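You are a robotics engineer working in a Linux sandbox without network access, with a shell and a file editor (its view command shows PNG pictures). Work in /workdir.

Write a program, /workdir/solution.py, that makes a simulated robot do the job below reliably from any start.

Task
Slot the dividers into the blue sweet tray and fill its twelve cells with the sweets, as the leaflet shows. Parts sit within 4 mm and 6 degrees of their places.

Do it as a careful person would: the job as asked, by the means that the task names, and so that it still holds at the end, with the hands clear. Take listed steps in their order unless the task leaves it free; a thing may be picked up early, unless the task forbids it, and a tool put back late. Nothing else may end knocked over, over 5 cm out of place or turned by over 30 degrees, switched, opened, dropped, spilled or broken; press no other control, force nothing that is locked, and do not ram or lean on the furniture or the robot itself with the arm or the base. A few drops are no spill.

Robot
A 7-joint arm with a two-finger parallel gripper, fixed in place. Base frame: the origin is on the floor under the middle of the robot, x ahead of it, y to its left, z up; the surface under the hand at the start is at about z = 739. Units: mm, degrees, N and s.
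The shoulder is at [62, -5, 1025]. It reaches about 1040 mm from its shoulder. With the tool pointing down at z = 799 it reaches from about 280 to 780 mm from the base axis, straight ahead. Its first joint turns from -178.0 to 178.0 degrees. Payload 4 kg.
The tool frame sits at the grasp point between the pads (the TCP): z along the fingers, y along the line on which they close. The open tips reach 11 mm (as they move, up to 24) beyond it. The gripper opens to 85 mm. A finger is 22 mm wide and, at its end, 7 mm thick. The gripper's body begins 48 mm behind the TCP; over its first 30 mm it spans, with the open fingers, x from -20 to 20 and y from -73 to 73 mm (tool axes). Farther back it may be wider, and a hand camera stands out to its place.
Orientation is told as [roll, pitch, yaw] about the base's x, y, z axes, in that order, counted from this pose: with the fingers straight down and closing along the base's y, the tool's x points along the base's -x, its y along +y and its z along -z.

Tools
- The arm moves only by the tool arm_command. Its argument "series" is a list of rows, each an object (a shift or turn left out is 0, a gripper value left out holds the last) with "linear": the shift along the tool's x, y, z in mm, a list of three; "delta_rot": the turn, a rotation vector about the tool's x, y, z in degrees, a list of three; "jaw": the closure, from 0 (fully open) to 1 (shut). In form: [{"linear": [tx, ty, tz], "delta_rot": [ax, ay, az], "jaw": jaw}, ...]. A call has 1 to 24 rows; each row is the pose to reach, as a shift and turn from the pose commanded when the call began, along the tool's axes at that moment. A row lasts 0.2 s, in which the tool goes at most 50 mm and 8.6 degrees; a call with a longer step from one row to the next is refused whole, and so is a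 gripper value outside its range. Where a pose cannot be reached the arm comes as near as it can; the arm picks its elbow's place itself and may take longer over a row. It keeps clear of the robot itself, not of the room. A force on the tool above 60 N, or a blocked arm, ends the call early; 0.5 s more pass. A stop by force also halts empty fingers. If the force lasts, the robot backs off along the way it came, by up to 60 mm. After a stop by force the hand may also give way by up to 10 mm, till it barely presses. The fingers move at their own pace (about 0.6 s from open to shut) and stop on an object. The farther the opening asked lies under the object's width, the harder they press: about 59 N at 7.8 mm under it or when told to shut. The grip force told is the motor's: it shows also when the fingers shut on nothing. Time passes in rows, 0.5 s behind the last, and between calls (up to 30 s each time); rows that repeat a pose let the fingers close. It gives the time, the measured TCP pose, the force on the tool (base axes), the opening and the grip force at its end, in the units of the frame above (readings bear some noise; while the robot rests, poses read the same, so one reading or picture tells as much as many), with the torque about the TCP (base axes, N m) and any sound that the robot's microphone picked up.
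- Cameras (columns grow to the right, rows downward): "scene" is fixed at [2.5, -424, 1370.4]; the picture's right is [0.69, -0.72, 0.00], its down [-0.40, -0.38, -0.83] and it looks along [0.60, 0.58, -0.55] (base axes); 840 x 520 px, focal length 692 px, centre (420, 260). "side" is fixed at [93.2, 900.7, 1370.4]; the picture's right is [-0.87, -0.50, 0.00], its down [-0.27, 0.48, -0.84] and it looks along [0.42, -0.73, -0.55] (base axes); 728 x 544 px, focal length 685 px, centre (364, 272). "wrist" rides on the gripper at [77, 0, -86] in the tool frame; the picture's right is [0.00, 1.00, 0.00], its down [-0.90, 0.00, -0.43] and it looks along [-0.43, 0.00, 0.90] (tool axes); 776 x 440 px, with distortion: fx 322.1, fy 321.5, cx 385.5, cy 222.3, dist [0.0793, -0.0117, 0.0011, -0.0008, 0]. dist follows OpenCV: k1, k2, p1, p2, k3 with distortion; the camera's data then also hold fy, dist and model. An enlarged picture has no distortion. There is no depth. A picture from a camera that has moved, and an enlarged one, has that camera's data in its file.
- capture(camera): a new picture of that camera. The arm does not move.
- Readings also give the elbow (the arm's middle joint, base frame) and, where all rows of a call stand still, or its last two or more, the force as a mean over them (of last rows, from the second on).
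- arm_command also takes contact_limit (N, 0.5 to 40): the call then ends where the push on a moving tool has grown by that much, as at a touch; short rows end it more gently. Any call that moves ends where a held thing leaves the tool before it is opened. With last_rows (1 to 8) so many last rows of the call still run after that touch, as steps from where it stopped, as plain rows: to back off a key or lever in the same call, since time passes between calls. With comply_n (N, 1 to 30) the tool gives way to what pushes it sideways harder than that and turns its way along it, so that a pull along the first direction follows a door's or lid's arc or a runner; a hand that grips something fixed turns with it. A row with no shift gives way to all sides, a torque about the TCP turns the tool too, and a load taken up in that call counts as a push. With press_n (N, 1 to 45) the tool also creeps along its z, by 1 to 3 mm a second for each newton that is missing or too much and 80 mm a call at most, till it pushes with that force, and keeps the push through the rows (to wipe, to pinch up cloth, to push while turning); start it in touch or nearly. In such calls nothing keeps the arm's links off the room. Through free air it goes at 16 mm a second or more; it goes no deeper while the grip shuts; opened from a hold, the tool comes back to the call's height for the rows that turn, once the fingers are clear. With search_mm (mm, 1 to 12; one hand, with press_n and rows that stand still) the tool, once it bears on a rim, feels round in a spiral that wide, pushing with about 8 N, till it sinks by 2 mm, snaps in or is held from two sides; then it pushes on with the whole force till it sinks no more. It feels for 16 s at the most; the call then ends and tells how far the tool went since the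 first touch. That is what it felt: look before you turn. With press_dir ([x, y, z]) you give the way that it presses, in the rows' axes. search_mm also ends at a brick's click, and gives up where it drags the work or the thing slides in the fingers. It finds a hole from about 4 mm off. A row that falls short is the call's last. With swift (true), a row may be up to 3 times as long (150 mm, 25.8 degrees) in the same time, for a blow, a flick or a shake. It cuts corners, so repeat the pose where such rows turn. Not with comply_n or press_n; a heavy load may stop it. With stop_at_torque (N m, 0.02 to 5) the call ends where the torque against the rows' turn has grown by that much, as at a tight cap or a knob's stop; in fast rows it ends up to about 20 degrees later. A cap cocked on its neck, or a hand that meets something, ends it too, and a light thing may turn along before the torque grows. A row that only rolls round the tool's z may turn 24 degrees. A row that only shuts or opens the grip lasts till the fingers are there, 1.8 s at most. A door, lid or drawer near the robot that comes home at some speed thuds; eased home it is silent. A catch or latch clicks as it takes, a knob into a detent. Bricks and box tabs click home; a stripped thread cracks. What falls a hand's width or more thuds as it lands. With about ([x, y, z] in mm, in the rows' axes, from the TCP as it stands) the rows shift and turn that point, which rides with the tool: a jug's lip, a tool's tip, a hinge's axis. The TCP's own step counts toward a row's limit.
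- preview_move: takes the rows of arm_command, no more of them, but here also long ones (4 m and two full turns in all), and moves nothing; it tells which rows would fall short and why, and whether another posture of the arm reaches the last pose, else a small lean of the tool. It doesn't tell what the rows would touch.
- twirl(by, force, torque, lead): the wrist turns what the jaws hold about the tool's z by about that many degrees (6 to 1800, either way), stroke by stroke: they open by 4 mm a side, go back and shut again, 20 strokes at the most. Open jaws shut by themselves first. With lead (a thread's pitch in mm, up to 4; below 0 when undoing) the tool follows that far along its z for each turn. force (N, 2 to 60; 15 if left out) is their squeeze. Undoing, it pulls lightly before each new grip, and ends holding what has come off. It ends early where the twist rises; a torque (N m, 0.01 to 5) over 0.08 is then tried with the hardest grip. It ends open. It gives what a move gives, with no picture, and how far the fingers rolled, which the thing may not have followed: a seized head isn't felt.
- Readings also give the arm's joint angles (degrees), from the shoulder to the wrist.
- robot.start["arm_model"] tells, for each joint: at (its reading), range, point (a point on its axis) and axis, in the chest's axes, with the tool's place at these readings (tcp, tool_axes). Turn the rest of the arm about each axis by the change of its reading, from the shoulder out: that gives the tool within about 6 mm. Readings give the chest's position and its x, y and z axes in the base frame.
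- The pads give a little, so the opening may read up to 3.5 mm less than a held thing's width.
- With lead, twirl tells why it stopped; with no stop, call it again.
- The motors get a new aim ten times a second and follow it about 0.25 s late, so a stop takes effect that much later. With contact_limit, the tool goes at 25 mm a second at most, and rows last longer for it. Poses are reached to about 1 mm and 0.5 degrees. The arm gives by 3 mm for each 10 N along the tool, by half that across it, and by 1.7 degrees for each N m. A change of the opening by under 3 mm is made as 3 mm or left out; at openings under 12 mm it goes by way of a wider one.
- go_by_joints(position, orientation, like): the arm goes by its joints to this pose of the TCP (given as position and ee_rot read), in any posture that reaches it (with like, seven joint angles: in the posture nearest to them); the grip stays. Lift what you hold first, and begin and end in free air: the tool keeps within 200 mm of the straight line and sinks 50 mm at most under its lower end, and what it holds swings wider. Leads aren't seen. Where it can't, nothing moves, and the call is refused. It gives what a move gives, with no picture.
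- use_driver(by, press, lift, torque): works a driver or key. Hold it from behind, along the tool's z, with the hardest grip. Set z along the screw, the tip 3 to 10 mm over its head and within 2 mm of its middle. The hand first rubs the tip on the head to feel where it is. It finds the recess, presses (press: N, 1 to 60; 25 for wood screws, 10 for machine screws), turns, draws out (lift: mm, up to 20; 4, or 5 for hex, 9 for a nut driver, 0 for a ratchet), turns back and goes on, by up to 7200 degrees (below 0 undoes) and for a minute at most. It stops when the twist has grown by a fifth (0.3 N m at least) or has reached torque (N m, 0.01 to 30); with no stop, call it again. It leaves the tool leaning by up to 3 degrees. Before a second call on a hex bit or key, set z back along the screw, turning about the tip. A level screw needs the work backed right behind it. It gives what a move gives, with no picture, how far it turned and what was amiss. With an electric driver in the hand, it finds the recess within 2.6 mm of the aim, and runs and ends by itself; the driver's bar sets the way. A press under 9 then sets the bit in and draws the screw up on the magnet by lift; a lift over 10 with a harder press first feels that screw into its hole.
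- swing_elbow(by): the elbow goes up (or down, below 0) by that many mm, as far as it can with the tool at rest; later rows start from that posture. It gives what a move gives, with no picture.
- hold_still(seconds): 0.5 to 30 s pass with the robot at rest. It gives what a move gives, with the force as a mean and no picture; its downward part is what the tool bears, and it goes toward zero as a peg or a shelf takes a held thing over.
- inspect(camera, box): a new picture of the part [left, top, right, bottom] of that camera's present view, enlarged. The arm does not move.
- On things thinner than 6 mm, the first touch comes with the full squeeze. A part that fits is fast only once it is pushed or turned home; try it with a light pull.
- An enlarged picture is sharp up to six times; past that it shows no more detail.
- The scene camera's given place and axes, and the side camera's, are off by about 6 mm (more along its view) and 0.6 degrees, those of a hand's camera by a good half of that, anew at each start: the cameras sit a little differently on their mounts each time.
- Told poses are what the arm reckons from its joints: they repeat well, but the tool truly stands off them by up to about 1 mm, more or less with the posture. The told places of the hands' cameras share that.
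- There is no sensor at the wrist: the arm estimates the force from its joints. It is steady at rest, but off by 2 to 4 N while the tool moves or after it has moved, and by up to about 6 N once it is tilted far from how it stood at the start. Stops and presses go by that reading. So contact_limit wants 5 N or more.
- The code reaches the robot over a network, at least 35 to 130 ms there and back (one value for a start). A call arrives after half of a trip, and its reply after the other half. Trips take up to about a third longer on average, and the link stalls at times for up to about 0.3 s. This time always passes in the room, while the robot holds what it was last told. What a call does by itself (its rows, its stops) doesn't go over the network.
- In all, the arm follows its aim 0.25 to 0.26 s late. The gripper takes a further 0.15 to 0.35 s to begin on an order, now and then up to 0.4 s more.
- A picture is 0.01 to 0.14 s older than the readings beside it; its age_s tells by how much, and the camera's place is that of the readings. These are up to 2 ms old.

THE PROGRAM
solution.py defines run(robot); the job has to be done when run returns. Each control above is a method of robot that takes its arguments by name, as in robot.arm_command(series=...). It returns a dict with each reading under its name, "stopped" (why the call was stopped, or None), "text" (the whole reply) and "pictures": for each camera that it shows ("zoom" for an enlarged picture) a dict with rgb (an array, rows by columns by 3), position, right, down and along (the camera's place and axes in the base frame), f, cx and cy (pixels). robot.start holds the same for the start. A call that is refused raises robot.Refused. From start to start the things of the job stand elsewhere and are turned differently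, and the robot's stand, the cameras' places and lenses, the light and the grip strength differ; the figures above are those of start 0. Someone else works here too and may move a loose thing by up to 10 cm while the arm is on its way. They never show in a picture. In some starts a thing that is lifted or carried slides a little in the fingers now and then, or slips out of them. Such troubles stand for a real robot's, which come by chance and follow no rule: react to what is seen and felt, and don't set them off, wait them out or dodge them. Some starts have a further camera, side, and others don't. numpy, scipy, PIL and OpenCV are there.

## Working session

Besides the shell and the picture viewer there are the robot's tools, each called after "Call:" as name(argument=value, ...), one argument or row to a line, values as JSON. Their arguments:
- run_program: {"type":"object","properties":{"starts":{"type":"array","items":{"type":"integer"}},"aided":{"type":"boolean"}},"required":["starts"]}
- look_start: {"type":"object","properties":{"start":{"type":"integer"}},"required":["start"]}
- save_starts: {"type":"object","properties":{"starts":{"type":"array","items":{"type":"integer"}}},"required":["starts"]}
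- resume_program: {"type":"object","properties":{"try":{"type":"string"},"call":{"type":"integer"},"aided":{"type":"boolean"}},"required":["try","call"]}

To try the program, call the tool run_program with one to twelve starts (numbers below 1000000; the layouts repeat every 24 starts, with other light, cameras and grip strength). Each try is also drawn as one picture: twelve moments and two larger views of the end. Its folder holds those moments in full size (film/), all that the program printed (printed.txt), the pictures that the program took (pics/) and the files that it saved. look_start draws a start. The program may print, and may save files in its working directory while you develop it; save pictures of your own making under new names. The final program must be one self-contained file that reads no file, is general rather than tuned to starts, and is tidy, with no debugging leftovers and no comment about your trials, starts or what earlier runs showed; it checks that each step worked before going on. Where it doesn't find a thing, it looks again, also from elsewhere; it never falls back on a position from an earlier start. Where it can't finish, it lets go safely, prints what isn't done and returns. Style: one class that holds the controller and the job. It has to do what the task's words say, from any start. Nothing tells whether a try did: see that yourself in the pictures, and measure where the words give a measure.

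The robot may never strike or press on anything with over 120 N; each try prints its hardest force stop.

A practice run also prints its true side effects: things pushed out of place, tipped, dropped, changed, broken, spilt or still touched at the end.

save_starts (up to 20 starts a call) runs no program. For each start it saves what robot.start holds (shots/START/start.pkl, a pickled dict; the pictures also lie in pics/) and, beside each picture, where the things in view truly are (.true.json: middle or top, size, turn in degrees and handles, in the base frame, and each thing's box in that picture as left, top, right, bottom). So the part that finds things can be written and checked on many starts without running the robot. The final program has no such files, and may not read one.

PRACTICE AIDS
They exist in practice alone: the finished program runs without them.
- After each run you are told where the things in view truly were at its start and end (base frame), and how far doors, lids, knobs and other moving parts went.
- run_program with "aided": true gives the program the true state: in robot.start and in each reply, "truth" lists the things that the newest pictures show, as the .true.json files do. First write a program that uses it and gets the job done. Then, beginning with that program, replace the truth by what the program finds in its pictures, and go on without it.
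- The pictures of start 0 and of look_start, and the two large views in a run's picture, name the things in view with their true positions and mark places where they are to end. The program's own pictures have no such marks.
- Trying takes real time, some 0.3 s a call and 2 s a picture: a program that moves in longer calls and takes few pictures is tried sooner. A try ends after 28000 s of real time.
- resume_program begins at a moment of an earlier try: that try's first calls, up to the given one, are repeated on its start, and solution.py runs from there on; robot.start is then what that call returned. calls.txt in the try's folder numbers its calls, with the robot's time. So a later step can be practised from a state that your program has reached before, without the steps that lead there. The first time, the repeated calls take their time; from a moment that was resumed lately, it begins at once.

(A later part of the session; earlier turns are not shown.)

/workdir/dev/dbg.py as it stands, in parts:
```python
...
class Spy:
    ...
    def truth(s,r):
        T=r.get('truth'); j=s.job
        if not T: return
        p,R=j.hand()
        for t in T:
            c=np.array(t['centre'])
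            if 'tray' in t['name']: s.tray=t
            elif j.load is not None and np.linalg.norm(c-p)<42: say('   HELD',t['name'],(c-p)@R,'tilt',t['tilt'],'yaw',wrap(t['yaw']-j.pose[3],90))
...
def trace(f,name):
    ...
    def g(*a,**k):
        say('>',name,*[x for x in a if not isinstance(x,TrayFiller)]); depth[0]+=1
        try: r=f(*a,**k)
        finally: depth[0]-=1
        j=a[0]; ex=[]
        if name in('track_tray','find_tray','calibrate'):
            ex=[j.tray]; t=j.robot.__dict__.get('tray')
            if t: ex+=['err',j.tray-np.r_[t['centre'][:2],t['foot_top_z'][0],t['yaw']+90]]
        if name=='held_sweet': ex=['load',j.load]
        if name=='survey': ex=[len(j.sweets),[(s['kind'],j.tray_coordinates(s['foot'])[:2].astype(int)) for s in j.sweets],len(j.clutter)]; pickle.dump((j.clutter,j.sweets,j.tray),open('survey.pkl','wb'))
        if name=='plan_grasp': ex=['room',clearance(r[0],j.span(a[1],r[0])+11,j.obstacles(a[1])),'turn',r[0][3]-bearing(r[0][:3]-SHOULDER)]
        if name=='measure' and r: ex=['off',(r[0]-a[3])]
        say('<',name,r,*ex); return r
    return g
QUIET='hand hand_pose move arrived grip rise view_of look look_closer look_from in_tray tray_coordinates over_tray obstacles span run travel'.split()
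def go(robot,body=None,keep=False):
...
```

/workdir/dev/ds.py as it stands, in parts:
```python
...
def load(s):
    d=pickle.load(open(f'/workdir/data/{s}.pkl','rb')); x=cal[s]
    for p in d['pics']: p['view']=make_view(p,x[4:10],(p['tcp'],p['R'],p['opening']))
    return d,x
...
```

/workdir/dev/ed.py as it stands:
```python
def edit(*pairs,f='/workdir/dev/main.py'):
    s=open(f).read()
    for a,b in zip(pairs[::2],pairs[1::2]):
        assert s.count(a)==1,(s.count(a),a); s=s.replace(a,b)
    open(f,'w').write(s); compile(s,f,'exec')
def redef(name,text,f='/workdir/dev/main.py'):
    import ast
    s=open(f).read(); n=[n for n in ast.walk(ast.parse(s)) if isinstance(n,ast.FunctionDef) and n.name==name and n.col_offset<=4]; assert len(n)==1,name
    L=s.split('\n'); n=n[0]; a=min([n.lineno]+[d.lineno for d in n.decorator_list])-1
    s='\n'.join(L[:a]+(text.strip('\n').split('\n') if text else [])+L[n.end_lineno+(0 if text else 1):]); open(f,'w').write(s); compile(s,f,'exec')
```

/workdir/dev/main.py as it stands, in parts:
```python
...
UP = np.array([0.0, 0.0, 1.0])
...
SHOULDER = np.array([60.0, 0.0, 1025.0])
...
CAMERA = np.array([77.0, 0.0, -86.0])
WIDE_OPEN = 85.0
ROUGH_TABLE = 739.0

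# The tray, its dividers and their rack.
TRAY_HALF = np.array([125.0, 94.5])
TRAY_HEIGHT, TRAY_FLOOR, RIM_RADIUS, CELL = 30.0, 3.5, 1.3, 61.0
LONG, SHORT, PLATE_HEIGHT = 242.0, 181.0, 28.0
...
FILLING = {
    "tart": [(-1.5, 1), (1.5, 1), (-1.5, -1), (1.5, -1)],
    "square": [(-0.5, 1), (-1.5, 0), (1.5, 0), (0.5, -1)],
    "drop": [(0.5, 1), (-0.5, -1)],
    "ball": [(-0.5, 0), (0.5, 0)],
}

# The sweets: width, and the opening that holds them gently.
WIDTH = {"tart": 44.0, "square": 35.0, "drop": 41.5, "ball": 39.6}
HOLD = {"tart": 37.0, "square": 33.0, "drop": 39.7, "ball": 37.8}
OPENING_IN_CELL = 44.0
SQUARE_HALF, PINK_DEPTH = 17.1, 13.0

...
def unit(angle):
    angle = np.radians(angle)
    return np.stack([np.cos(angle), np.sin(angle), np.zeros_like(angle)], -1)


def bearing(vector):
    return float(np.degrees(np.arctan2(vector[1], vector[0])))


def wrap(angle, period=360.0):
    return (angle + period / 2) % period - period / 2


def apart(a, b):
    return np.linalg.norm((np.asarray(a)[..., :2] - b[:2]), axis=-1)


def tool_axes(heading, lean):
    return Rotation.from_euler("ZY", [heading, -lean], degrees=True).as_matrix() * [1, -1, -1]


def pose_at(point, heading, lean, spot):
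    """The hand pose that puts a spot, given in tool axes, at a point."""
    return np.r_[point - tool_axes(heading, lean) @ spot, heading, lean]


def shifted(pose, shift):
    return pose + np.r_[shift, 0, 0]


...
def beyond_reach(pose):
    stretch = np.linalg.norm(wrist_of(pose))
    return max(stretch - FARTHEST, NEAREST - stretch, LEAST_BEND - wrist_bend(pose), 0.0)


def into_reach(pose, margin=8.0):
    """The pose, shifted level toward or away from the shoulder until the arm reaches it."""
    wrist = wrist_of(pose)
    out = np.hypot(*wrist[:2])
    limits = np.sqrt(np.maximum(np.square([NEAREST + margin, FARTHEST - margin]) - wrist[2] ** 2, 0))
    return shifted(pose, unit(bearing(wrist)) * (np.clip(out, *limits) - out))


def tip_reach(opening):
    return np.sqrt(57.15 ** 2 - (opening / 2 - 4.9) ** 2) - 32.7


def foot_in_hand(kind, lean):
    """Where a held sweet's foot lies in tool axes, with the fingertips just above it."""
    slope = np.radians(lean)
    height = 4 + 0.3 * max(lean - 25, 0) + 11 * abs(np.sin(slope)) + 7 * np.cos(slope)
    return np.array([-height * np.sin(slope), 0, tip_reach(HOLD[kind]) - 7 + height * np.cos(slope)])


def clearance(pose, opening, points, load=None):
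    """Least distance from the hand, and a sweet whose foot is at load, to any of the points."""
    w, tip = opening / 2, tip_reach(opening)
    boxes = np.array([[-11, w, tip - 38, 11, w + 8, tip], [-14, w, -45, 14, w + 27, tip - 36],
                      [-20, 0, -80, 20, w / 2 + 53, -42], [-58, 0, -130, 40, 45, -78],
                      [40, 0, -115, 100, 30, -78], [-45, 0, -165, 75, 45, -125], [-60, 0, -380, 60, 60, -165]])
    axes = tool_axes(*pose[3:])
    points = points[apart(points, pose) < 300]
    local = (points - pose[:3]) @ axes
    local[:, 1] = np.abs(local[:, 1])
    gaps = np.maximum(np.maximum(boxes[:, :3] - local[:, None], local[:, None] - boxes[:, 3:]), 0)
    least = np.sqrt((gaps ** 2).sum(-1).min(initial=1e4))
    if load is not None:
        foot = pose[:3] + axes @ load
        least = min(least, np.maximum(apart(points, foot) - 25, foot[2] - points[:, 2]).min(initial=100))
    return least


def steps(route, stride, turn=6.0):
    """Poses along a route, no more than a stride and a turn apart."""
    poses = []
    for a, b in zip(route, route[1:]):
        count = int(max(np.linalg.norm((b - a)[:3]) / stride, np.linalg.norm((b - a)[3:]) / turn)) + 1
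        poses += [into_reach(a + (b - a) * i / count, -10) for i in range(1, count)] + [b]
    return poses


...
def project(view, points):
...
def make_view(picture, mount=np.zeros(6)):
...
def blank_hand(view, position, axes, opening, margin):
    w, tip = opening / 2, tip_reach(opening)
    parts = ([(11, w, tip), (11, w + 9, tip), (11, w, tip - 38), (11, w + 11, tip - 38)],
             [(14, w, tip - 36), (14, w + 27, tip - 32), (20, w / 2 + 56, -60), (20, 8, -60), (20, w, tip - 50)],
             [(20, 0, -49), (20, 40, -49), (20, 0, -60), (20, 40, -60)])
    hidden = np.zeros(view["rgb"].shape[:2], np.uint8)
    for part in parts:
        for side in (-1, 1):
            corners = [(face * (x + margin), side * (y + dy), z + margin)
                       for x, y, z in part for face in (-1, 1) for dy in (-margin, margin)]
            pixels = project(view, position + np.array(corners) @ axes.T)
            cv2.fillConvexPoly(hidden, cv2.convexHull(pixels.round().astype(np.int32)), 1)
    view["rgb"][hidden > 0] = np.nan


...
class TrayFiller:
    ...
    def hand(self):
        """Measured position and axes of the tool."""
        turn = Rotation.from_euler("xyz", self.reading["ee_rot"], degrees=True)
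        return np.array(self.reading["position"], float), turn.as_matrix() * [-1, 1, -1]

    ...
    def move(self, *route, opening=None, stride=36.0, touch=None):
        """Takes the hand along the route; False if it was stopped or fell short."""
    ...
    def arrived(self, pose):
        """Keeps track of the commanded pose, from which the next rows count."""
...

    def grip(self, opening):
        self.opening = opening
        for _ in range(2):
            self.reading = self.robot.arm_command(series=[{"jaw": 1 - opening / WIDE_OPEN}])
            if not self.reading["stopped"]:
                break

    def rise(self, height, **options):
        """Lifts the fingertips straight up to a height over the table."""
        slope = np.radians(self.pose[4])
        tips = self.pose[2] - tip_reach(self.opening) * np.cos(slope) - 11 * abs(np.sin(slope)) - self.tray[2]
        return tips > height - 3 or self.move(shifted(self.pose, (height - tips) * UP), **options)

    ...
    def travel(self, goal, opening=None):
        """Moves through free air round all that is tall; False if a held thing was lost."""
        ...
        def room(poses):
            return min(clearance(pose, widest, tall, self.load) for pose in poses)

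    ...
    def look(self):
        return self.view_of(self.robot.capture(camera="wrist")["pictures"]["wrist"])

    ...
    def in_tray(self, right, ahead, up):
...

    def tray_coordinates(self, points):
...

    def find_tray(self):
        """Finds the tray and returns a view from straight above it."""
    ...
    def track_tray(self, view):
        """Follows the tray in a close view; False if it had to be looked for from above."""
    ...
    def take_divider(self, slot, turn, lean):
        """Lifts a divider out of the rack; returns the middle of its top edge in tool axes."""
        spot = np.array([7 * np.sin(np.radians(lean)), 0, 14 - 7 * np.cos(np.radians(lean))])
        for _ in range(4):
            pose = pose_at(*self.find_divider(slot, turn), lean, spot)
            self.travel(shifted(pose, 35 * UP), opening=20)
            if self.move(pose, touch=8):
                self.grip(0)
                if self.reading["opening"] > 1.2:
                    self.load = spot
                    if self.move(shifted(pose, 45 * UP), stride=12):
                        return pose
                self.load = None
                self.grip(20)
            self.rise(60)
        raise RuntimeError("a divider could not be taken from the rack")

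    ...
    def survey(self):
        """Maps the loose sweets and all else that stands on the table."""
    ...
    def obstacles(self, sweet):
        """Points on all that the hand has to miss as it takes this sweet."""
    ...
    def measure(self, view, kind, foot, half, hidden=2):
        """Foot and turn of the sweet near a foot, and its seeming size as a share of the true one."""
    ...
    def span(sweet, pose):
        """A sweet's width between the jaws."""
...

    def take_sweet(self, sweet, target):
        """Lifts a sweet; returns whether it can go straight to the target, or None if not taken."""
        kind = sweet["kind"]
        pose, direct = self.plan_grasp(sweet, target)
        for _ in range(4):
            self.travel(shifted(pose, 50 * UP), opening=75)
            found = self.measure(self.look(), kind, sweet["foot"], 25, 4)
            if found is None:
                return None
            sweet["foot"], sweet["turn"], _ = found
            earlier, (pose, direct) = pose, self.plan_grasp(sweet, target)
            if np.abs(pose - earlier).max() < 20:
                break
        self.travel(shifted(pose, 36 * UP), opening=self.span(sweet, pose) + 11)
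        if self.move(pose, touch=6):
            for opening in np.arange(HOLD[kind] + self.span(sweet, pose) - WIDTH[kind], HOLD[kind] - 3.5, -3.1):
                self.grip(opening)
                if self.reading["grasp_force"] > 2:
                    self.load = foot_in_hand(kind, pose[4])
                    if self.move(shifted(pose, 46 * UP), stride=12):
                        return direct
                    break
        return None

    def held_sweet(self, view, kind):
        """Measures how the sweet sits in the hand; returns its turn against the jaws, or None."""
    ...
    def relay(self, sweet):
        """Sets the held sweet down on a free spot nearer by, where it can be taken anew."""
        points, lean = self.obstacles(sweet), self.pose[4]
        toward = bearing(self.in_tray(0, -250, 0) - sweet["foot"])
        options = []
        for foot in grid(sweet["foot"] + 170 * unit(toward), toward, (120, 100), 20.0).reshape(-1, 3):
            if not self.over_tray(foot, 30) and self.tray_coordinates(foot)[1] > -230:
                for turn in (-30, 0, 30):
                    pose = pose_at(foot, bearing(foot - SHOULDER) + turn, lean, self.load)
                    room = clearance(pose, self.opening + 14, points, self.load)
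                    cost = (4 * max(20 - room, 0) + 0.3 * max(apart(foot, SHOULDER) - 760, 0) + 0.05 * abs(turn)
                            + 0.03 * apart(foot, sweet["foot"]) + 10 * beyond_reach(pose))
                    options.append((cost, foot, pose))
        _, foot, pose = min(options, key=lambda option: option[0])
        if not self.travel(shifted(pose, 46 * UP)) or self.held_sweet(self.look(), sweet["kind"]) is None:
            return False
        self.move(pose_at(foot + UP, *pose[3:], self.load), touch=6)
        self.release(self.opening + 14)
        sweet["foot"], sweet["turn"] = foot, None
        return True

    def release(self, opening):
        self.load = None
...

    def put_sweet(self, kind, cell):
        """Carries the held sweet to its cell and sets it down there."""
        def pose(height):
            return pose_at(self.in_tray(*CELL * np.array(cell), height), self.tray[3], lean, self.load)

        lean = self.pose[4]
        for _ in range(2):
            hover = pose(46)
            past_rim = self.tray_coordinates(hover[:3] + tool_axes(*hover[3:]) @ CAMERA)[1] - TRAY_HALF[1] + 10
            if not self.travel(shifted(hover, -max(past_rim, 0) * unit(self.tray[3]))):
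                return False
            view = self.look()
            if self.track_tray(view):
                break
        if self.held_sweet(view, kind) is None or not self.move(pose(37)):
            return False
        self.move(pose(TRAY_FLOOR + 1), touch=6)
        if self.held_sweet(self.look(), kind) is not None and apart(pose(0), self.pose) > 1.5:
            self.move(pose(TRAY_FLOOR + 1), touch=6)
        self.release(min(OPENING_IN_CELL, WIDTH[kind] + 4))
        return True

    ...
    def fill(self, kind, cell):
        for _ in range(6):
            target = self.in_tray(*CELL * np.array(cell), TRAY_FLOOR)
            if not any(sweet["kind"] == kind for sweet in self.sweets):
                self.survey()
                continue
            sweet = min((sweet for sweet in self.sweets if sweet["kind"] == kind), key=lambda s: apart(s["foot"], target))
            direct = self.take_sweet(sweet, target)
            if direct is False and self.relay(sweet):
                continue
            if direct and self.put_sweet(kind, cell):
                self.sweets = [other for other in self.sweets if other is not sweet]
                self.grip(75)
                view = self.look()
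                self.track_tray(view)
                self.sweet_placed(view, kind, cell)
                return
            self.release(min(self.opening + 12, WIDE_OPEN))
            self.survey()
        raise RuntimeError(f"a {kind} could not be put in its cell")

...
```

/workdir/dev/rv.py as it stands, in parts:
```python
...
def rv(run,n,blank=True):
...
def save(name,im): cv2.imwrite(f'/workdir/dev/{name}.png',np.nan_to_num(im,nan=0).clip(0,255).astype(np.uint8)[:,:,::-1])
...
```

```bash
cd /workdir/dev; grep -A12 "STOP stopped in row 1: the force\|STOP stopped in row 2: the force" ../runs/014_start0/log.txt | grep "STOP\|capture" | cut -c1-90 | head -20; sed -n '375,392p' ../runs/014_start0/log.txt | grep "#" | cut -c1-120; python rv.py 014_start0 2 776 151 233
```

```text
  #150 arm 2 t 240.7 [702.3 311.9 789.4] F [-1.6  0.  -0.2] op 37.9 3.3 j [ 38  60  23  59
  #151 capture wrist
  #171 arm 2 t 266.9 [725.5 129.8 789.2] F [-0.8 -1.9 -1.6] op 37.9 3 j [ 20  54  18  71 -
  #172 capture wrist
  #174 arm 2 t 268.2 [725.1 129.5 789.2] F [-0.2 -0.6 -1.2] op 37.9 2.3 j [ 20  54  18  72
 #178 capture wrist
   #180 capture wrist
  #213 arm 2 t 320.8 [603.8 106.8 789.4] F [-1.6 -1.  -0.5] op 36.7 3.4 j [ 17  42   9 100
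  #214 capture wrist
  #232 arm 2 t 345.1 [703.3 247.5 786.4] F [-2.9  0.  -0.5] op 34.8 7.3 j [ 29  56  15  67
  #233 capture wrist
  #262 arm 2 t 380.3 [684.  302.2 781.8] F [-1.  -0.5 -1.6] op 35.3 8.3 j [ 37  58  18  65
  #263 capture wrist
  #192 capture wrist
    #193 inspect wrist
  #194 arm 2 t 294.1 [580.9 297.1 808.4] F [-1.1 -0.2 -1.4] op 34.8 3.7 j [ 47  46  23  89 -19  34 -10] 
  #195 arm 2 t 296.2 [581.4 296.9 775.8] F [-1.  -0.5 -0.6] op 34.8 3.7 j [ 46  49  22  89 -20  30 -10] 
  #196 capture wrist
    #197 inspect wrist
```

View /workdir/dev/a.png

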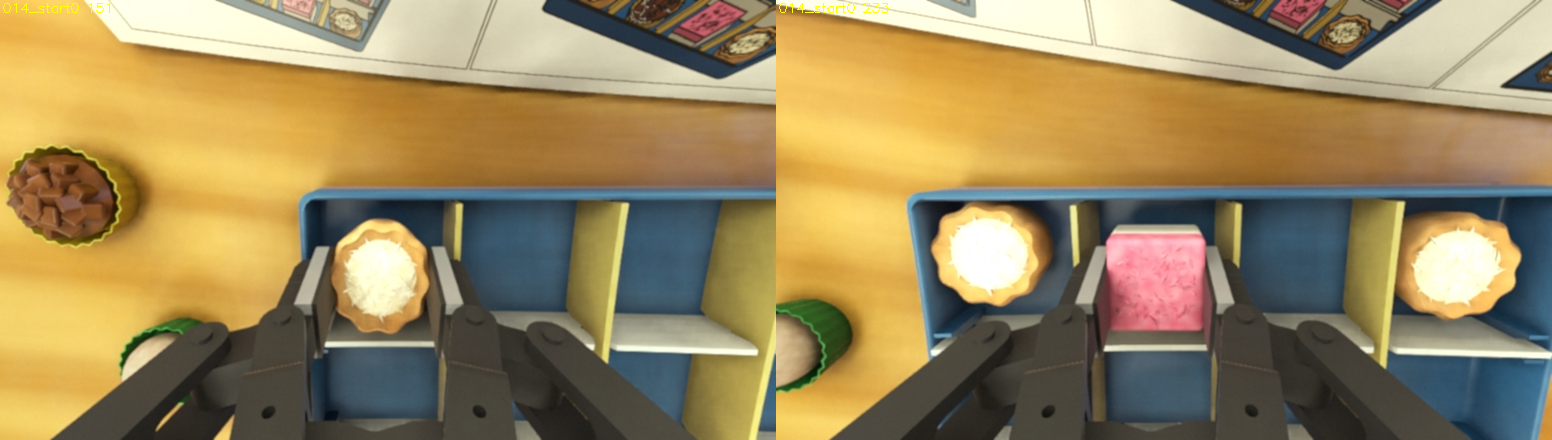

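```bash
cd /workdir; sed -n 170,179p runs/014_start0/log.txt | cut -c1-60; cat > solution.py <<'E'
import sys; sys.path.insert(0,'/workdir/dev')
def body(j):
    from dbg import say,np,pose_at,UP,shifted,make_view,project,tip_reach,bearing,cv2
    import pickle
    d=pickle.load(open('/workdir/runs/014_start0/v112.pkl','rb')); j.mount=d['mount']; j.tray=d['tray']
    j.find_tray()
    sc=j.robot.capture(camera='scene')['pictures']['scene']; v=make_view(sc)
    ims=[]
    P=np.array([520,-80,1000.]); ray=P-v['eye']; b=bearing(ray); el=np.degrees(np.arctan2(-ray[2],np.hypot(*ray[:2])))
    for h,l in ((b,-el),(b-90,0)):
        j.move(np.r_[P,h,l],opening=40)
        q=project(v,P); z=j.robot.inspect(camera='scene',box=[q[0]-70,q[1]-43,q[0]+70,q[1]+43])['pictures']['zoom']; ims.append(z['rgb']); say('mm/px',np.dot(ray,v['axes'][:,2])/z['f'])
    cv2.imwrite('/workdir/dev/a.png',np.hstack(ims)[:,:,::-1])
    j.find_tray()
    for turn,ws in ((0,(30,34,38,42,46)),(45,(34,38,42,46,50))):
        for w in ws:
            p=lambda h: pose_at(j.in_tray(-30.5,0,h),j.tray[3]+turn,0,np.array([0,0,tip_reach(w)]))
            j.move(p(50),opening=w); j.move(p(35)); j.move(p(6),touch=5,stride=1.5)
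            print(turn,j.reading['opening'],'tip height',round(j.reading['position'][2]-j.tray[2]-tip_reach(w),1),j.reading['ft_force'])
            j.grip(20); j.move(p(50))
def run(robot):
    import dbg; dbg.go(robot,body)
E
```

```text
 < insert_divider True
 #83 arm 1 t 157.0 [664.1 152.1 777.6] F [ 0.3 -1.   0. ] op
 #84 arm 4 t 158.4 [664.3 152.7 813. ] F [-2.   0.1 -2.7] op
 > find_tray
  #85 arm 9 t 160.9 [572.9 203.5 947.9] F [-0.5 -0.1 -0.8] o
  #86 capture wrist
 < find_tray view [656.5 213.5 738.6   6.9] err [ 0.5 -0.5 -
 > divider_seated view 181.0 (1 0)
 < divider_seated True
< slot_divider None
```

Call:
resume_program(
  try="014_start0",
  call=86,
  aided=true,
)

```text
start 0: the program ran to its end; ended at 261 s after 59 calls; force stops 0; side effects: none; picture: runs/015_start0/film.png
truly, at the start (base frame, mm): blue sweet tray middle [654.0, 212.0, 754.0], turned -83.0 degrees; long divider middle [479.0, 218.0, 758.0], turned -93.0 degrees; long divider middle [508.0, 216.0, 758.0], turned -93.0 degrees; short divider middle [392.0, 223.0, 758.0], turned -93.0 degrees; short divider middle [421.0, 222.0, 758.0], turned -93.0 degrees; short divider middle [450.0, 220.0, 758.0], turned -93.0 degrees; coconut tart middle [432.0, 479.0, 750.0], turned -123.0 degrees; coconut drop middle [719.0, 446.0, 753.0], turned -111.0 degrees; pink coconut square middle [506.0, 498.0, 753.0], turned 100.0 degrees; coconut tart middle [412.0, 382.0, 750.0], turned 124.0 degrees; pink coconut square middle [541.0, 410.0, 753.0], turned 34.0 degrees; tamarind ball middle [643.0, 407.0, 754.0], turned -31.0 degrees; tamarind ball middle [784.0, -73.0, 754.0], turned 123.0 degrees; pink coconut square middle [405.0, 69.0, 753.0], turned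 32.0 degrees; coconut tart middle [403.0, -67.0, 750.0], turned 72.0 degrees; pink coconut square middle [523.0, -81.0, 753.0], turned -7.0 degrees
truly, at the end (base frame, mm): blue sweet tray middle [656.0, 214.0, 754.0], turned -83.0 degrees; long divider middle [625.0, 211.0, 757.0], turned -83.0 degrees; long divider middle [686.0, 219.0, 757.0], turned -83.0 degrees; short divider middle [663.0, 154.0, 757.0], turned -173.0 degrees; short divider middle [649.0, 275.0, 757.0], turned -174.0 degrees; short divider middle [655.0, 215.0, 757.0], turned -173.0 degrees; coconut tart middle [432.0, 479.0, 750.0], turned -123.0 degrees; coconut drop middle [719.0, 446.0, 753.0], turned -111.0 degrees; pink coconut square middle [506.0, 498.0, 753.0], turned 100.0 degrees; coconut tart middle [412.0, 382.0, 750.0], turned 124.0 degrees; pink coconut square middle [541.0, 410.0, 753.0], turned 34.0 degrees; tamarind ball middle [643.0, 407.0, 754.0], turned -31.0 degrees; tamarind ball middle [784.0, -73.0, 754.0], turned 123.0 degrees; pink coconut square middle [405.0, 69.0, 753.0], turned 32.0 degrees; coconut tart middle [403.0, -67.0, 750.0], turned 72.0 degrees; pink coconut square middle [523.0, -81.0, 753.0], turned -7.0 degrees
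0 29.5 tip height 6.0 [-1.7, -0.2, -0.1]
0 33.6 tip height 22.7 [-0.3, 0.6, -0.9]
0 38.4 tip height 27.1 [0.0, -0.4, 0.5]
0 42.5 tip height 27.3 [-2.0, -0.5, -2.6]
0 46.8 tip height 32.7 [-0.2, -0.4, -0.1]
45 33.6 tip height 5.3 [-0.4, -1.7, -0.7]
45 37.7 tip height 5.8 [-0.8, -0.7, -1.0]
45 41.5 tip height 6.0 [0.0, -0.4, 0.1]
45 46.8 tip height 26.6 [-0.4, -1.3, 0.6]
45 50.9 tip height 32.9 [-0.8, -0.6, 0.2]
real 64 cpu 1
```

View /workdir/dev/a.png

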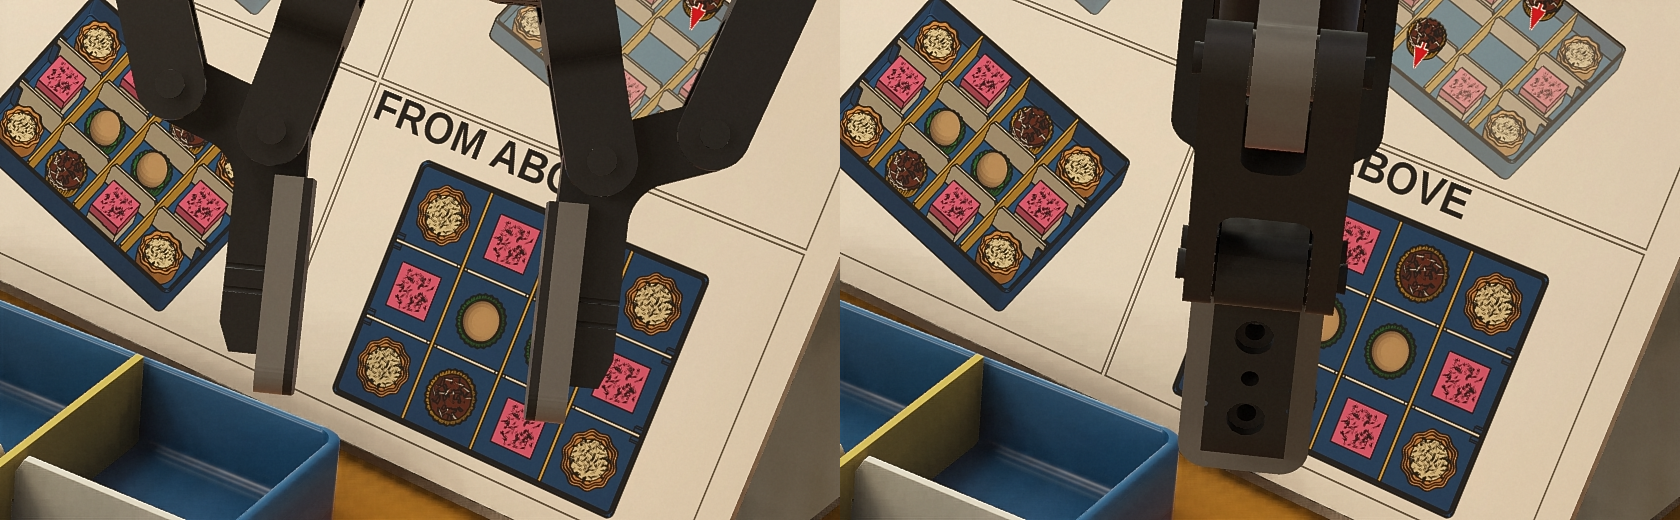

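```bash
cd /workdir
python -c "
import pickle
for t in pickle.load(open('data/0.pkl','rb'))['truth'][6:12]: print(t['name'],t['size'],t['foot_top_z'])"
cat > solution.py <<'E'
import sys; sys.path.insert(0,'/workdir/dev')
def body(j):
    from dbg import say,np,pose_at,UP,shifted,make_view,project,tip_reach,bearing,cv2,SHOULDER
    import pickle
    d=pickle.load(open('/workdir/runs/014_start0/v112.pkl','rb')); j.mount=d['mount']; j.tray=d['tray']; z0=j.tray[2]
    for kind,xy,hs,ask in (('square',(523,-81),(27,25,23),31),('ball',(643,407),(27,24,21,18,15,12,8),31),('drop',(719,446),(25,22,19,16,13,10,7),33),('tart',(432,479),(23,21,19,17,15,12),37)):
        f=np.array([*xy,z0]); h=bearing(f-SHOULDER); lean=0
        if kind=='drop': f=j.in_tray(187,-189,0); h=0
        j.rise(90); j.travel(pose_at(f+90*UP,h,0,np.array([0,0,22.])),opening=75)
        f,turn,_=j.measure(j.look(),kind,f,25,4)
        if kind=='square': h=turn-90*round(turn/90)
        o=[]
        for t in hs:
            p=pose_at(f+t*UP,h,0,np.array([0,0,tip_reach(37)]))
            j.move(shifted(p,10*UP),opening=56); j.move(p); j.grip(ask); r=j.reading
            o.append((round(r['position'][2]-z0-tip_reach(r['opening']),1),r['opening'],r['grasp_force'])); j.grip(56)
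        print(kind,' '.join('%.1f:%.1f/%.1f'%x for x in o))
    j.rise(90)
def run(robot):
    import dbg; dbg.go(robot,body)
E
```

```text
coconut tart [44.0, 44.0, 22.0] [739.0, 761.0]
coconut drop [42.0, 41.0, 28.0] [739.0, 767.0]
pink coconut square [35.0, 35.0, 28.0] [739.0, 767.0]
coconut tart [44.0, 44.0, 22.0] [739.0, 761.0]
pink coconut square [35.0, 35.0, 28.0] [739.0, 767.0]
tamarind ball [40.0, 39.0, 30.0] [739.0, 769.0]
```

Call:
resume_program(
  try="014_start0",
  call=86,
  aided=true,
)

```text
start 0: the program ran to its end; ended at 303 s after 109 calls; force stops 0; side effects: none; picture: runs/016_start0/film.png
truly, at the start (base frame, mm): blue sweet tray middle [654.0, 212.0, 754.0], turned -83.0 degrees; long divider middle [479.0, 218.0, 758.0], turned -93.0 degrees; long divider middle [508.0, 216.0, 758.0], turned -93.0 degrees; short divider middle [392.0, 223.0, 758.0], turned -93.0 degrees; short divider middle [421.0, 222.0, 758.0], turned -93.0 degrees; short divider middle [450.0, 220.0, 758.0], turned -93.0 degrees; coconut tart middle [432.0, 479.0, 750.0], turned -123.0 degrees; coconut drop middle [719.0, 446.0, 753.0], turned -111.0 degrees; pink coconut square middle [506.0, 498.0, 753.0], turned 100.0 degrees; coconut tart middle [412.0, 382.0, 750.0], turned 124.0 degrees; pink coconut square middle [541.0, 410.0, 753.0], turned 34.0 degrees; tamarind ball middle [643.0, 407.0, 754.0], turned -31.0 degrees; tamarind ball middle [784.0, -73.0, 754.0], turned 123.0 degrees; pink coconut square middle [405.0, 69.0, 753.0], turned 32.0 degrees; coconut tart middle [403.0, -67.0, 750.0], turned 72.0 degrees; pink coconut square middle [523.0, -81.0, 753.0], turned -7.0 degrees
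truly, at the end (base frame, mm): blue sweet tray middle [656.0, 214.0, 754.0], turned -83.0 degrees; long divider middle [626.0, 210.0, 757.0], turned -83.0 degrees; long divider middle [686.0, 217.0, 757.0], turned -83.0 degrees; short divider middle [663.0, 153.0, 757.0], turned -173.0 degrees; short divider middle [648.0, 274.0, 757.0], turned -173.0 degrees; short divider middle [656.0, 213.0, 757.0], turned -173.0 degrees; coconut tart middle [432.0, 479.0, 750.0], turned -122.0 degrees; coconut drop middle [719.0, 446.0, 753.0], turned -111.0 degrees; pink coconut square middle [506.0, 498.0, 753.0], turned 100.0 degrees; coconut tart middle [412.0, 382.0, 750.0], turned 124.0 degrees; pink coconut square middle [541.0, 410.0, 753.0], turned 34.0 degrees; tamarind ball middle [645.0, 408.0, 754.0], turned -34.0 degrees; tamarind ball middle [784.0, -73.0, 754.0], turned 123.0 degrees; pink coconut square middle [405.0, 69.0, 753.0], turned 32.0 degrees; coconut tart middle [403.0, -67.0, 750.0], turned 72.0 degrees; pink coconut square middle [470.0, -50.0, 753.0], turned -18.0 degrees
square 27.2:31.2/0.1 24.5:31.2/0.0 22.8:31.2/0.1
ball 27.2:31.2/0.2 23.2:31.2/0.1 20.8:31.7/0.4 20.3:31.9/1.0 20.8:32.4/0.1 13.2:39.6/45.9 8.6:39.6/44.1
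drop 24.4:33.1/0.0 21.5:33.1/0.0 19.4:33.6/1.4 18.7:34.1/5.1 13.7:40.8/46.3 10.6:40.8/46.2 7.5:40.8/40.7
tart 23.1:37.2/0.1 21.4:37.2/0.0 20.3:37.2/0.5 17.8:38.4/3.8 16.0:37.9/3.9 12.9:36.7/5.3
real 82 cpu 1
```

```bash
cd /workdir; grep "#" runs/016_start0/log.txt | sed -n '32,46p;63,72p;94,108p' | sed 's/j \[.*\]//' | cut -c1-130; ls runs/016_start0/pics | tr '\n' ' '; python - <<'E'
import cv2,numpy as np,glob
a=cv2.imread('/workdir/dev/b.png')
import sys; sys.path.insert(0,'dev')
from rv import *
im=rv('014_start0',151,False)[1]['pic']['rgb']; im2=rv('014_start0',263,False)[1]['pic']['rgb']
save('a',np.hstack([cv2.resize(x,None,fx=2,fy=2,interpolation=cv2.INTER_CUBIC) for x in (im[120:400,:250],im2[120:400,:300])]))
E
```

```text
#32 arm 5 t 202.7 [643.3 406.1 788.8] F [-1.8 -0.6 -2. ] op 56.4 0  
#33 arm 2 t 203.6 [643.3 406.6 779.4] F [-1.8 -1.5 -3.3] op 56.4 0.1  
#34 arm 1 t 204.8 [644.2 407.  782.3] F [-1.9 -0.6  1.4] op 31.9 1  
#35 arm 1 t 206.0 [643.2 406.5 779.6] F [-1.5 -0.5 -1.4] op 56.4 0.1  
#36 arm 5 t 207.6 [642.7 406.1 786.3] F [-1.8 -1.1 -0.8] op 56.4 0.2  
#37 arm 2 t 208.6 [643.  406.8 776.5] F [-0.5 -1.  -0.4] op 56.4 0.1  
#38 arm 1 t 210.5 [645.5 406.6 784. ] F [-1.8 -0.4  0.3] op 29.5 2.1  STOP stopped in row 1: the held thing left the tool; the com
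#39 arm 1 t 211.2 [645.5 406.5 782.7] F [-1.1 -0.6 -1.6] op 32.4 0.1  
#40 arm 1 t 212.4 [645.7 406.6 783.5] F [-0.8 -0.3 -0.8] op 56.4 0.1  
#41 arm 5 t 214.0 [645.3 406.4 790. ] F [-0.2 -0.5 -2. ] op 56.4 0  
#42 arm 2 t 215.0 [643.4 405.9 773.6] F [-0.7 -1.4 -0.7] op 56.4 0.1  
#43 arm 1 t 216.4 [642.6 406.9 774.3] F [-0.9 -1.4 -0.2] op 39.6 45.9  
#44 arm 1 t 217.6 [643.1 406.3 774.2] F [-1.5 -1.6 -0.8] op 55.7 0.1  
#45 arm 5 t 219.1 [643.5 406.1 779.7] F [-1.4 -0.5 -0.5] op 55.7 0.1  
#46 arm 2 t 220.1 [643.3 406.5 769.6] F [-0.8 -0.5 -1.2] op 55.7 0  
#63 arm 1 t 241.9 [491.5   6.3 781.2] F [1.  0.6 4.2] op 33.6 1.4  
#64 arm 1 t 243.1 [491.3   6.1 779.7] F [-0.3 -0.2 -1.2] op 56.4 0.1  
#65 arm 5 t 244.7 [491.2   6.1 786.8] F [ 0.2 -0.2 -2.2] op 56.4 0.2  
#66 arm 2 t 245.7 [490.8   5.9 776.7] F [ 1.7 -0.3  0.6] op 56.4 0.1  
#67 arm 1 t 247.7 [491.8   6.3 780.4] F [-3.1 -1.7  7.6] op 34.1 5.1  
#68 arm 1 t 249.7 [491.9   6.2 781.4] F [-1.3 -1.6  0.1] op 55.9 0.1  
#69 arm 5 t 251.3 [491.7   6.3 783.7] F [-1.5 -1.8  0.6] op 55.9 0.1  
#70 arm 2 t 252.3 [490.4   5.6 774.2] F [ 0.7 -1.  -0.1] op 55.9 0.2  
#71 arm 1 t 253.5 [490.3   6.4 774.6] F [-0.3 -1.2  0.1] op 40.8 46.3  
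#72 arm 1 t 254.7 [490.3   6.4 774.6] F [-0.4 -1.2  0.1] op 56.4 0.1  
#94 arm 2 t 282.9 [432.6 479.1 780.5] F [-0.7 -2.8  1. ] op 55.9 0.1  
#95 arm 1 t 284.5 [432.9 479.2 781.7] F [-0.5 -1.8  2.4] op 37.2 0.5  
#96 arm 1 t 285.7 [432.5 478.9 780.5] F [-1.4 -0.5 -0.3] op 55.9 0  
#97 arm 5 t 287.3 [432.6 478.5 788.9] F [-1.2 -0.1  0.1] op 55.9 0.1  
#98 arm 2 t 288.2 [432.5 479.2 778.5] F [-0.3 -0.5  0. ] op 55.9 0.1  
#99 arm 1 t 289.6 [432.6 479.3 779. ] F [-1.1 -0.6  2.5] op 38.4 3.8  
#100 arm 1 t 290.6 [432.3 478.8 778.4] F [-1.5  0.3 -0.4] op 55.9 0  
#101 arm 5 t 292.2 [432.2 478.8 786. ] F [-0.1 -1.  -1.5] op 55.9 0.1  
#102 arm 2 t 293.1 [432.6 478.9 776.8] F [ 0.8 -0.7  0.1] op 55.7 0  
#103 arm 1 t 294.5 [432.6 478.9 777.3] F [ 0.9 -0.5  1. ] op 37.9 3.9  
#104 arm 1 t 295.7 [432.4 479.  776.1] F [ 0.4 -0.3 -0.8] op 56.4 0  
#105 arm 5 t 297.3 [432.4 478.7 783.1] F [-1.  -0.9 -0.4] op 56.4 0  
#106 arm 2 t 298.3 [431.8 478.9 773.8] F [-1.  -1.3  1. ] op 56.4 0.1  
#107 arm 1 t 299.9 [432.  479.1 774.3] F [-1.6 -1.5  1.3] op 36.7 5.3  
#108 arm 1 t 301.5 [432.2 478.7 773. ] F [-0.6 -0.2 -1.1] op 55.9 0.1  
110_wrist.json 110_wrist.png 112_wrist.json 112_wrist.png 113_zoom.json 113_zoom.png 130_wrist.json 130_wrist.png 131_zoom.json 131_zoom.png 167_wrist.json 167_wrist.png 168_zoom.json 168_zoom.png 202_wrist.json 202_wrist.png 203_zoom.json 203_zoom.png 
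```

View /workdir/dev/a.png

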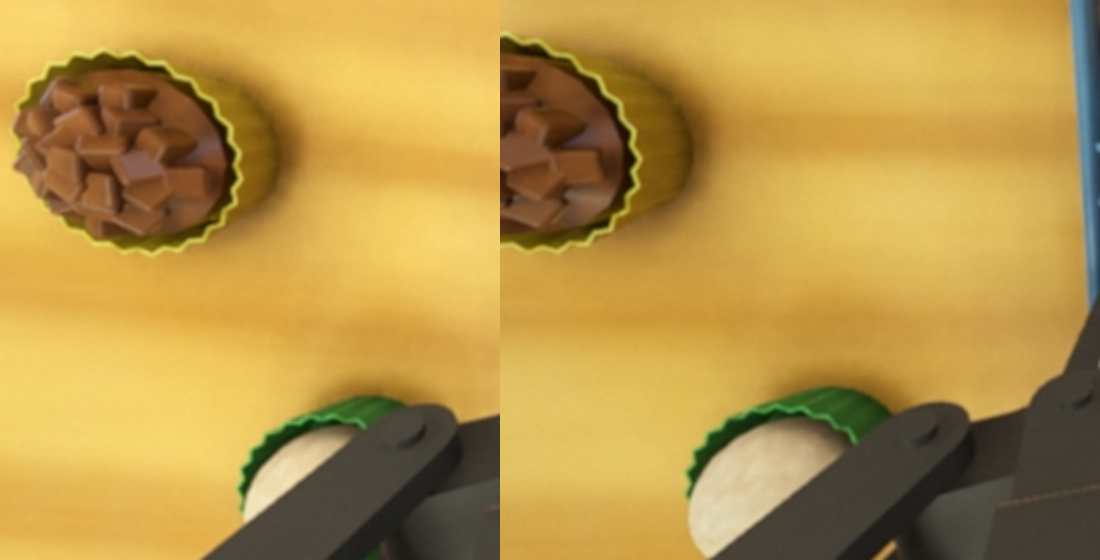

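```bash
cd /workdir
cd dev; python - <<'E'
from ed import *
edit('''# The sweets: width, and the opening that holds them gently.
WIDTH = {"tart": 44.0, "square": 35.0, "drop": 41.5, "ball": 39.6}
HOLD = {"tart": 37.0, "square": 33.0, "drop": 39.7, "ball": 37.8}
OPENING_IN_CELL = 44.0
''','''# The sweets: width, height of the widest part, how far below that the pads take them,
# and the openings that hold them gently and that let them go inside a cell.
WIDTH = {"tart": 44.0, "square": 35.0, "drop": 41.0, "ball": 39.6}
RIM = {"tart": 18.5, "square": 28.0, "drop": 14.3, "ball": 14.0}
OVERLAP = {"tart": 4.5, "square": 8.0, "drop": 4.0, "ball": 4.0}
HOLD = {"tart": 37.5, "square": 32.8, "drop": 38.8, "ball": 37.4}
LET_GO = {"tart": 46.0, "square": 39.0, "drop": 44.0, "ball": 43.0}
''',
'''WIDE_OPEN = 85.0
''','''WIDE_OPEN = 85.0
THIN_TIP = 6.0  # Only this much of a finger is thin enough to pass between a sweet and a divider.
''',
'''    boxes = np.array([[-11, w, tip - 38, 11, w + 8, tip], [-14, w, -45, 14, w + 27, tip - 36],
''','''    boxes = np.array([[-11, w, tip - 38, 11, w + 7, tip], [-8, w, tip - 38, 8, w + 14, tip - THIN_TIP],
                      [-14, w, -45, 14, w + 15, tip - 37], [-10, w, -45, 10, w + 33, tip - 42],
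''',
'''    parts = ([(11, w, tip), (11, w + 9, tip), (11, w, tip - 38), (11, w + 11, tip - 38)],
             [(14, w, tip - 36), (14, w + 27, tip - 32),''','''    parts = ([(11, w, tip), (11, w + 7, tip), (8, w + 14, tip - THIN_TIP), (11, w, tip - 38), (11, w + 14, tip - 38)],
             [(14, w, tip - 36), (14, w + 29, tip - 36),''',
'self.travel(shifted(pose, 35 * UP), opening=20)','self.travel(shifted(pose, 35 * UP), opening=16)',
'''                self.grip(20)
''','''                self.grip(16)
''','''        self.grip(20)
''','''        self.grip(16)
''')
redef('foot_in_hand','''
def foot_in_hand(kind, lean):
    """Where a sweet's foot lies in tool axes when the lowest part of the pads holds its rim."""
    axes, tip = tool_axes(0, lean), tip_reach(HOLD[kind])
    pad = np.array([(x, 0, tip - z) for x in range(-11, 12) for z in range(16)]) @ axes.T
    level = pad[:, 2].min() + OVERLAP[kind] + 0.06 * abs(lean)
    below = pad[pad[:, 2] < level, 0]
    return np.array([(below.min() + below.max()) / 2, 0, level - RIM[kind]]) @ axes
''')
redef('grip','''
    def grip(self, opening):
        self.opening = opening
        for _ in range(2):
            self.reading = self.robot.arm_command(series=[{"jaw": 1 - opening / WIDE_OPEN}])
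            if not self.reading["stopped"]:
                return
            self.arrived(self.pose)
''')
redef('plan_grasp','''
    def cell_pose(self, cell, turn, lean, foot):
        """The pose that holds a sweet over its place, as deep in the cell as the fingers go."""
        pose = pose_at(self.in_tray(*CELL * np.array(cell), 0), self.tray[3] + turn, lean, foot)
        shoulder = np.array([-7.4 * np.sign(lean), 0, tip_reach(40) - THIN_TIP])
        pose[2] = pose_at(self.in_tray(0, 0, TRAY_FLOOR + PLATE_HEIGHT + 1.5), 0, lean, shoulder)[2]
        return pose

    def plan_placing(self, kind, cell, lean):
        """The cost of the best way into a cell at this lean, and its turn against the tray."""
        options = []
        for turn in (0, -90, 90) if kind == "square" else (-45, 45, -135, 135):
            pose = self.cell_pose(cell, turn, lean, foot_in_hand(kind, lean))
            excess = max(beyond_reach(pose), beyond_reach(shifted(pose, 30 * UP)))
            twist = abs(wrap(pose[3] - bearing(pose[:3] - SHOULDER)))
            cost = crowding(clearance(pose, LET_GO[kind], self.clutter)) + 6 * excess + 0.05 * twist + 3 * max(twist - 110, 0)
            options.append((cost, turn))
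        return min(options)

    def plan_grasp(self, sweet, cell):
        """The pose that takes a sweet with most room, and whether it can go on to the cell so."""
        kind, foot = sweet["kind"], sweet["foot"]
        points, out = self.obstacles(sweet), bearing(foot - SHOULDER)
        points = points[apart(points, foot) < 300]
        square = kind == "square" and sweet["turn"] is not None
        options = []
        for lean in range(-10, 56, 5):
            spot, placing = foot_in_hand(kind, lean), self.plan_placing(kind, cell, lean)[0]
            for turn in np.arange(-90, 91, 15.0) + (wrap(sweet["turn"] - out, 15) if square else 0):
                pose = pose_at(foot, out + turn, lean, spot)
                askew = abs(wrap(out + turn - sweet["turn"], 90)) if square else 0
                excess = max(beyond_reach(pose), beyond_reach(shifted(pose, 40 * UP)))
                direct = bool(placing < 50 and askew < 1)
                cost = 0.1 * abs(turn) + 0.4 * abs(lean - 8) + 3 * excess + (placing if direct else 50) + 0.3 * askew
                if excess < 9:
                    options.append((cost, pose, direct))
        best = np.inf, None, None
        for cost, pose, direct in sorted(options, key=lambda option: option[0]):
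            if cost < best[0]:
                cost += crowding(min(clearance(shifted(pose, up * UP), self.span(sweet, pose) + 10, points) for up in (0, 40)))
                best = min(best, (cost, pose, direct), key=lambda option: option[0])
        if best[1] is None:
            raise RuntimeError(f"a {kind} lies out of reach")
        return best[1:]
''')
edit('''def steps(route''','''def crowding(room):
    """The cost of leaving the hand only so much room."""
    return 2 * max(12 - room, 0) + 30 * max(4 - room, 0)


def steps(route''')
redef('take_sweet','''
    def take_sweet(self, sweet, cell):
        """Lifts a sweet; returns whether it can go straight to the cell, or None if not taken."""
        kind = sweet["kind"]
        pose, direct = self.plan_grasp(sweet, cell)
        for _ in range(4):
            self.travel(shifted(pose, (54 - RIM[kind]) * UP), opening=75)
            found = self.measure(self.look(), kind, sweet["foot"], 25, 4)
            if found is None:
                return None
            sweet["foot"], sweet["turn"], _ = found
            earlier, (pose, direct) = pose, self.plan_grasp(sweet, cell)
            if np.abs(pose - earlier).max() < 20:
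                break
        self.travel(shifted(pose, (44 - RIM[kind]) * UP), opening=self.span(sweet, pose) + 10)
        if not self.move(pose, touch=6, stride=5):
            return None
        found = self.measure(self.look(), kind, sweet["foot"], 10, 9)
        if found is None or apart(found[0], sweet["foot"]) > 3:
            return None
        self.grip(HOLD[kind] + self.span(sweet, pose) - WIDTH[kind])
        self.load = foot_in_hand(kind, pose[4])
        return direct if self.move(shifted(pose, 42 * UP), stride=10) else None
''')
redef('put_sweet','''
    def look_into_tray(self, pose):
        """A view of the tray from about this pose, with the camera inside the rim."""
        right, ahead, _ = self.tray_coordinates(pose[:3] + tool_axes(*pose[3:]) @ CAMERA)
        inside = np.clip([right, ahead], 12 - TRAY_HALF, TRAY_HALF - 12)
        pose = into_reach(shifted(pose, self.in_tray(*inside, 0) - self.in_tray(right, ahead, 0)), -5)
        return self.look() if self.travel(pose, 75 if self.load is None else None) else None

    def put_sweet(self, kind, cell):
        """Carries the held sweet to its cell and lets it down into it."""
        lean = self.pose[4]
        for _ in range(3):
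            turn = self.plan_placing(kind, cell, lean)[1]
            view = self.look_into_tray(pose_at(self.in_tray(*CELL * np.array(cell), 42), self.tray[3] + turn, lean, self.load))
            if view is None:
                return False
            if self.track_tray(view):
                break
        askew = self.held_sweet(view, kind)
        if askew is None:
            return False
        turn -= np.clip(askew, -10, 10)
        if not self.move(np.r_[self.cell_pose(cell, turn, lean, self.load)[:2], self.pose[2] - 4, self.tray[3] + turn, lean], stride=12):
            return False
        for _ in range(2):
            self.move(self.cell_pose(cell, turn, lean, self.load), touch=6, stride=5)
            if self.held_sweet(self.look(), kind) is None or apart(self.cell_pose(cell, turn, lean, self.load), self.hand()[0]) < 1.2:
                break
        self.release(LET_GO[kind])
        return True
''')
edit('''            direct = self.take_sweet(sweet, target)''','''            direct = self.take_sweet(sweet, cell)''',
'''                self.grip(75)
                view = self.look()
''','''                view = self.look_into_tray(shifted(self.pose, 15 * UP))
''',
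'''                self.survey()
                continue
''','''                self.survey()
            if not any(sweet["kind"] == kind for sweet in self.sweets):
                break
''',
'self.travel(shifted(pose, 46 * UP)) or','self.travel(shifted(pose, 42 * UP)) or')
edit("obstacles span run travel'","obstacles span run travel cell_pose plan_placing look_into_tray release'",
"j.span(a[1],r[0])+11","j.span(a[1],r[0])+10",
"        if name=='measure' and r:","""        if name=='sweet_placed' and j.robot.__dict__.get('T'):
            t=j.robot.tray; A=np.array([unit(t['yaw']),unit(t['yaw']+90),UP]); c=np.array(t['centre'])
            e=[(A@(x['centre']-c)-[*CELL*np.array(a[3]),0],x['tilt'],wrap(x['yaw']-t['yaw'],90)) for x in j.robot.T if a[2] in x['name']]; ex=[a[2],a[3],'TRUE',*[x for x in e if np.abs(x[0]).max()<35]]
        if name=='measure' and r:""",
"        p,R=j.hand()\n","        p,R=j.hand(); s.T=T\n",f='dbg.py')
E
cat > ../solution.py <<'E'
import sys; sys.path.insert(0,'/workdir/dev')
def body(j):
    from dbg import FILLING
    import pickle
    d=pickle.load(open('/workdir/runs/014_start0/v112.pkl','rb')); j.mount=d['mount']; j.tray=d['tray']
    for kind, cells in FILLING.items():
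        for cell in cells: j.fill(kind, cell)
    j.find_tray()
def run(robot):
    import dbg; dbg.go(robot,body,True)
E
```

```text
(no output)
```

Call:
resume_program(
  try="014_start0",
  call=86,
  aided=true,
)

```text
start 0: the program ran to its end; ended at 385 s after 186 calls; force stops 0; side effects: none; picture: runs/017_start0/film.png
truly, at the start (base frame, mm): blue sweet tray middle [654.0, 212.0, 754.0], turned -83.0 degrees; long divider middle [479.0, 218.0, 758.0], turned -93.0 degrees; long divider middle [508.0, 216.0, 758.0], turned -93.0 degrees; short divider middle [392.0, 223.0, 758.0], turned -93.0 degrees; short divider middle [421.0, 222.0, 758.0], turned -93.0 degrees; short divider middle [450.0, 220.0, 758.0], turned -93.0 degrees; coconut tart middle [432.0, 479.0, 750.0], turned -123.0 degrees; coconut drop middle [719.0, 446.0, 753.0], turned -111.0 degrees; pink coconut square middle [506.0, 498.0, 753.0], turned 100.0 degrees; coconut tart middle [412.0, 382.0, 750.0], turned 124.0 degrees; pink coconut square middle [541.0, 410.0, 753.0], turned 34.0 degrees; tamarind ball middle [643.0, 407.0, 754.0], turned -31.0 degrees; tamarind ball middle [784.0, -73.0, 754.0], turned 123.0 degrees; pink coconut square middle [405.0, 69.0, 753.0], turned 32.0 degrees; coconut tart middle [403.0, -67.0, 750.0], turned 72.0 degrees; pink coconut square middle [523.0, -81.0, 753.0], turned -7.0 degrees
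truly, at the end (base frame, mm): blue sweet tray middle [656.0, 214.0, 754.0], turned -83.0 degrees; long divider middle [625.0, 210.0, 757.0], turned -83.0 degrees; long divider middle [686.0, 218.0, 757.0], turned -83.0 degrees; short divider middle [663.0, 153.0, 757.0], turned -173.0 degrees; short divider middle [649.0, 274.0, 757.0], turned -172.0 degrees; short divider middle [656.0, 214.0, 757.0], turned -173.0 degrees; coconut tart middle [708.0, 313.0, 754.0], turned -121.0 degrees; coconut drop middle [719.0, 446.0, 753.0], turned -111.0 degrees; pink coconut square middle [506.0, 498.0, 753.0], turned 100.0 degrees; coconut tart middle [601.0, 222.0, 763.0], turned 27.0 degrees; pink coconut square middle [541.0, 410.0, 753.0], turned 34.0 degrees; tamarind ball middle [643.0, 407.0, 754.0], turned -31.0 degrees; tamarind ball middle [784.0, -73.0, 754.0], turned 123.0 degrees; pink coconut square middle [405.0, 69.0, 753.0], turned 32.0 degrees; coconut tart middle [587.0, 295.0, 754.0], turned 44.0 degrees; pink coconut square middle [523.0, -81.0, 753.0], turned -7.0 degrees
Traceback (most recent call last):
  File "/workdir/dev/dbg.py", line 61, in go
    try: body(job) if body else job.run()
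         ~~~~^^^^^
  File "solution.py", line 7, in body
    for cell in cells: j.fill(kind, cell)
                       ~~~~~~^^^^^^^^^^^^
  File "/workdir/dev/dbg.py", line 39, in g
    try: r=f(*a,**k)
           ~^^^^^^^^
  File "/workdir/dev/main.py", line 971, in fill
    raise RuntimeError(f"a {kind} could not be put in its cell")
RuntimeError: a tart could not be put in its cell

real 228 cpu 36
```

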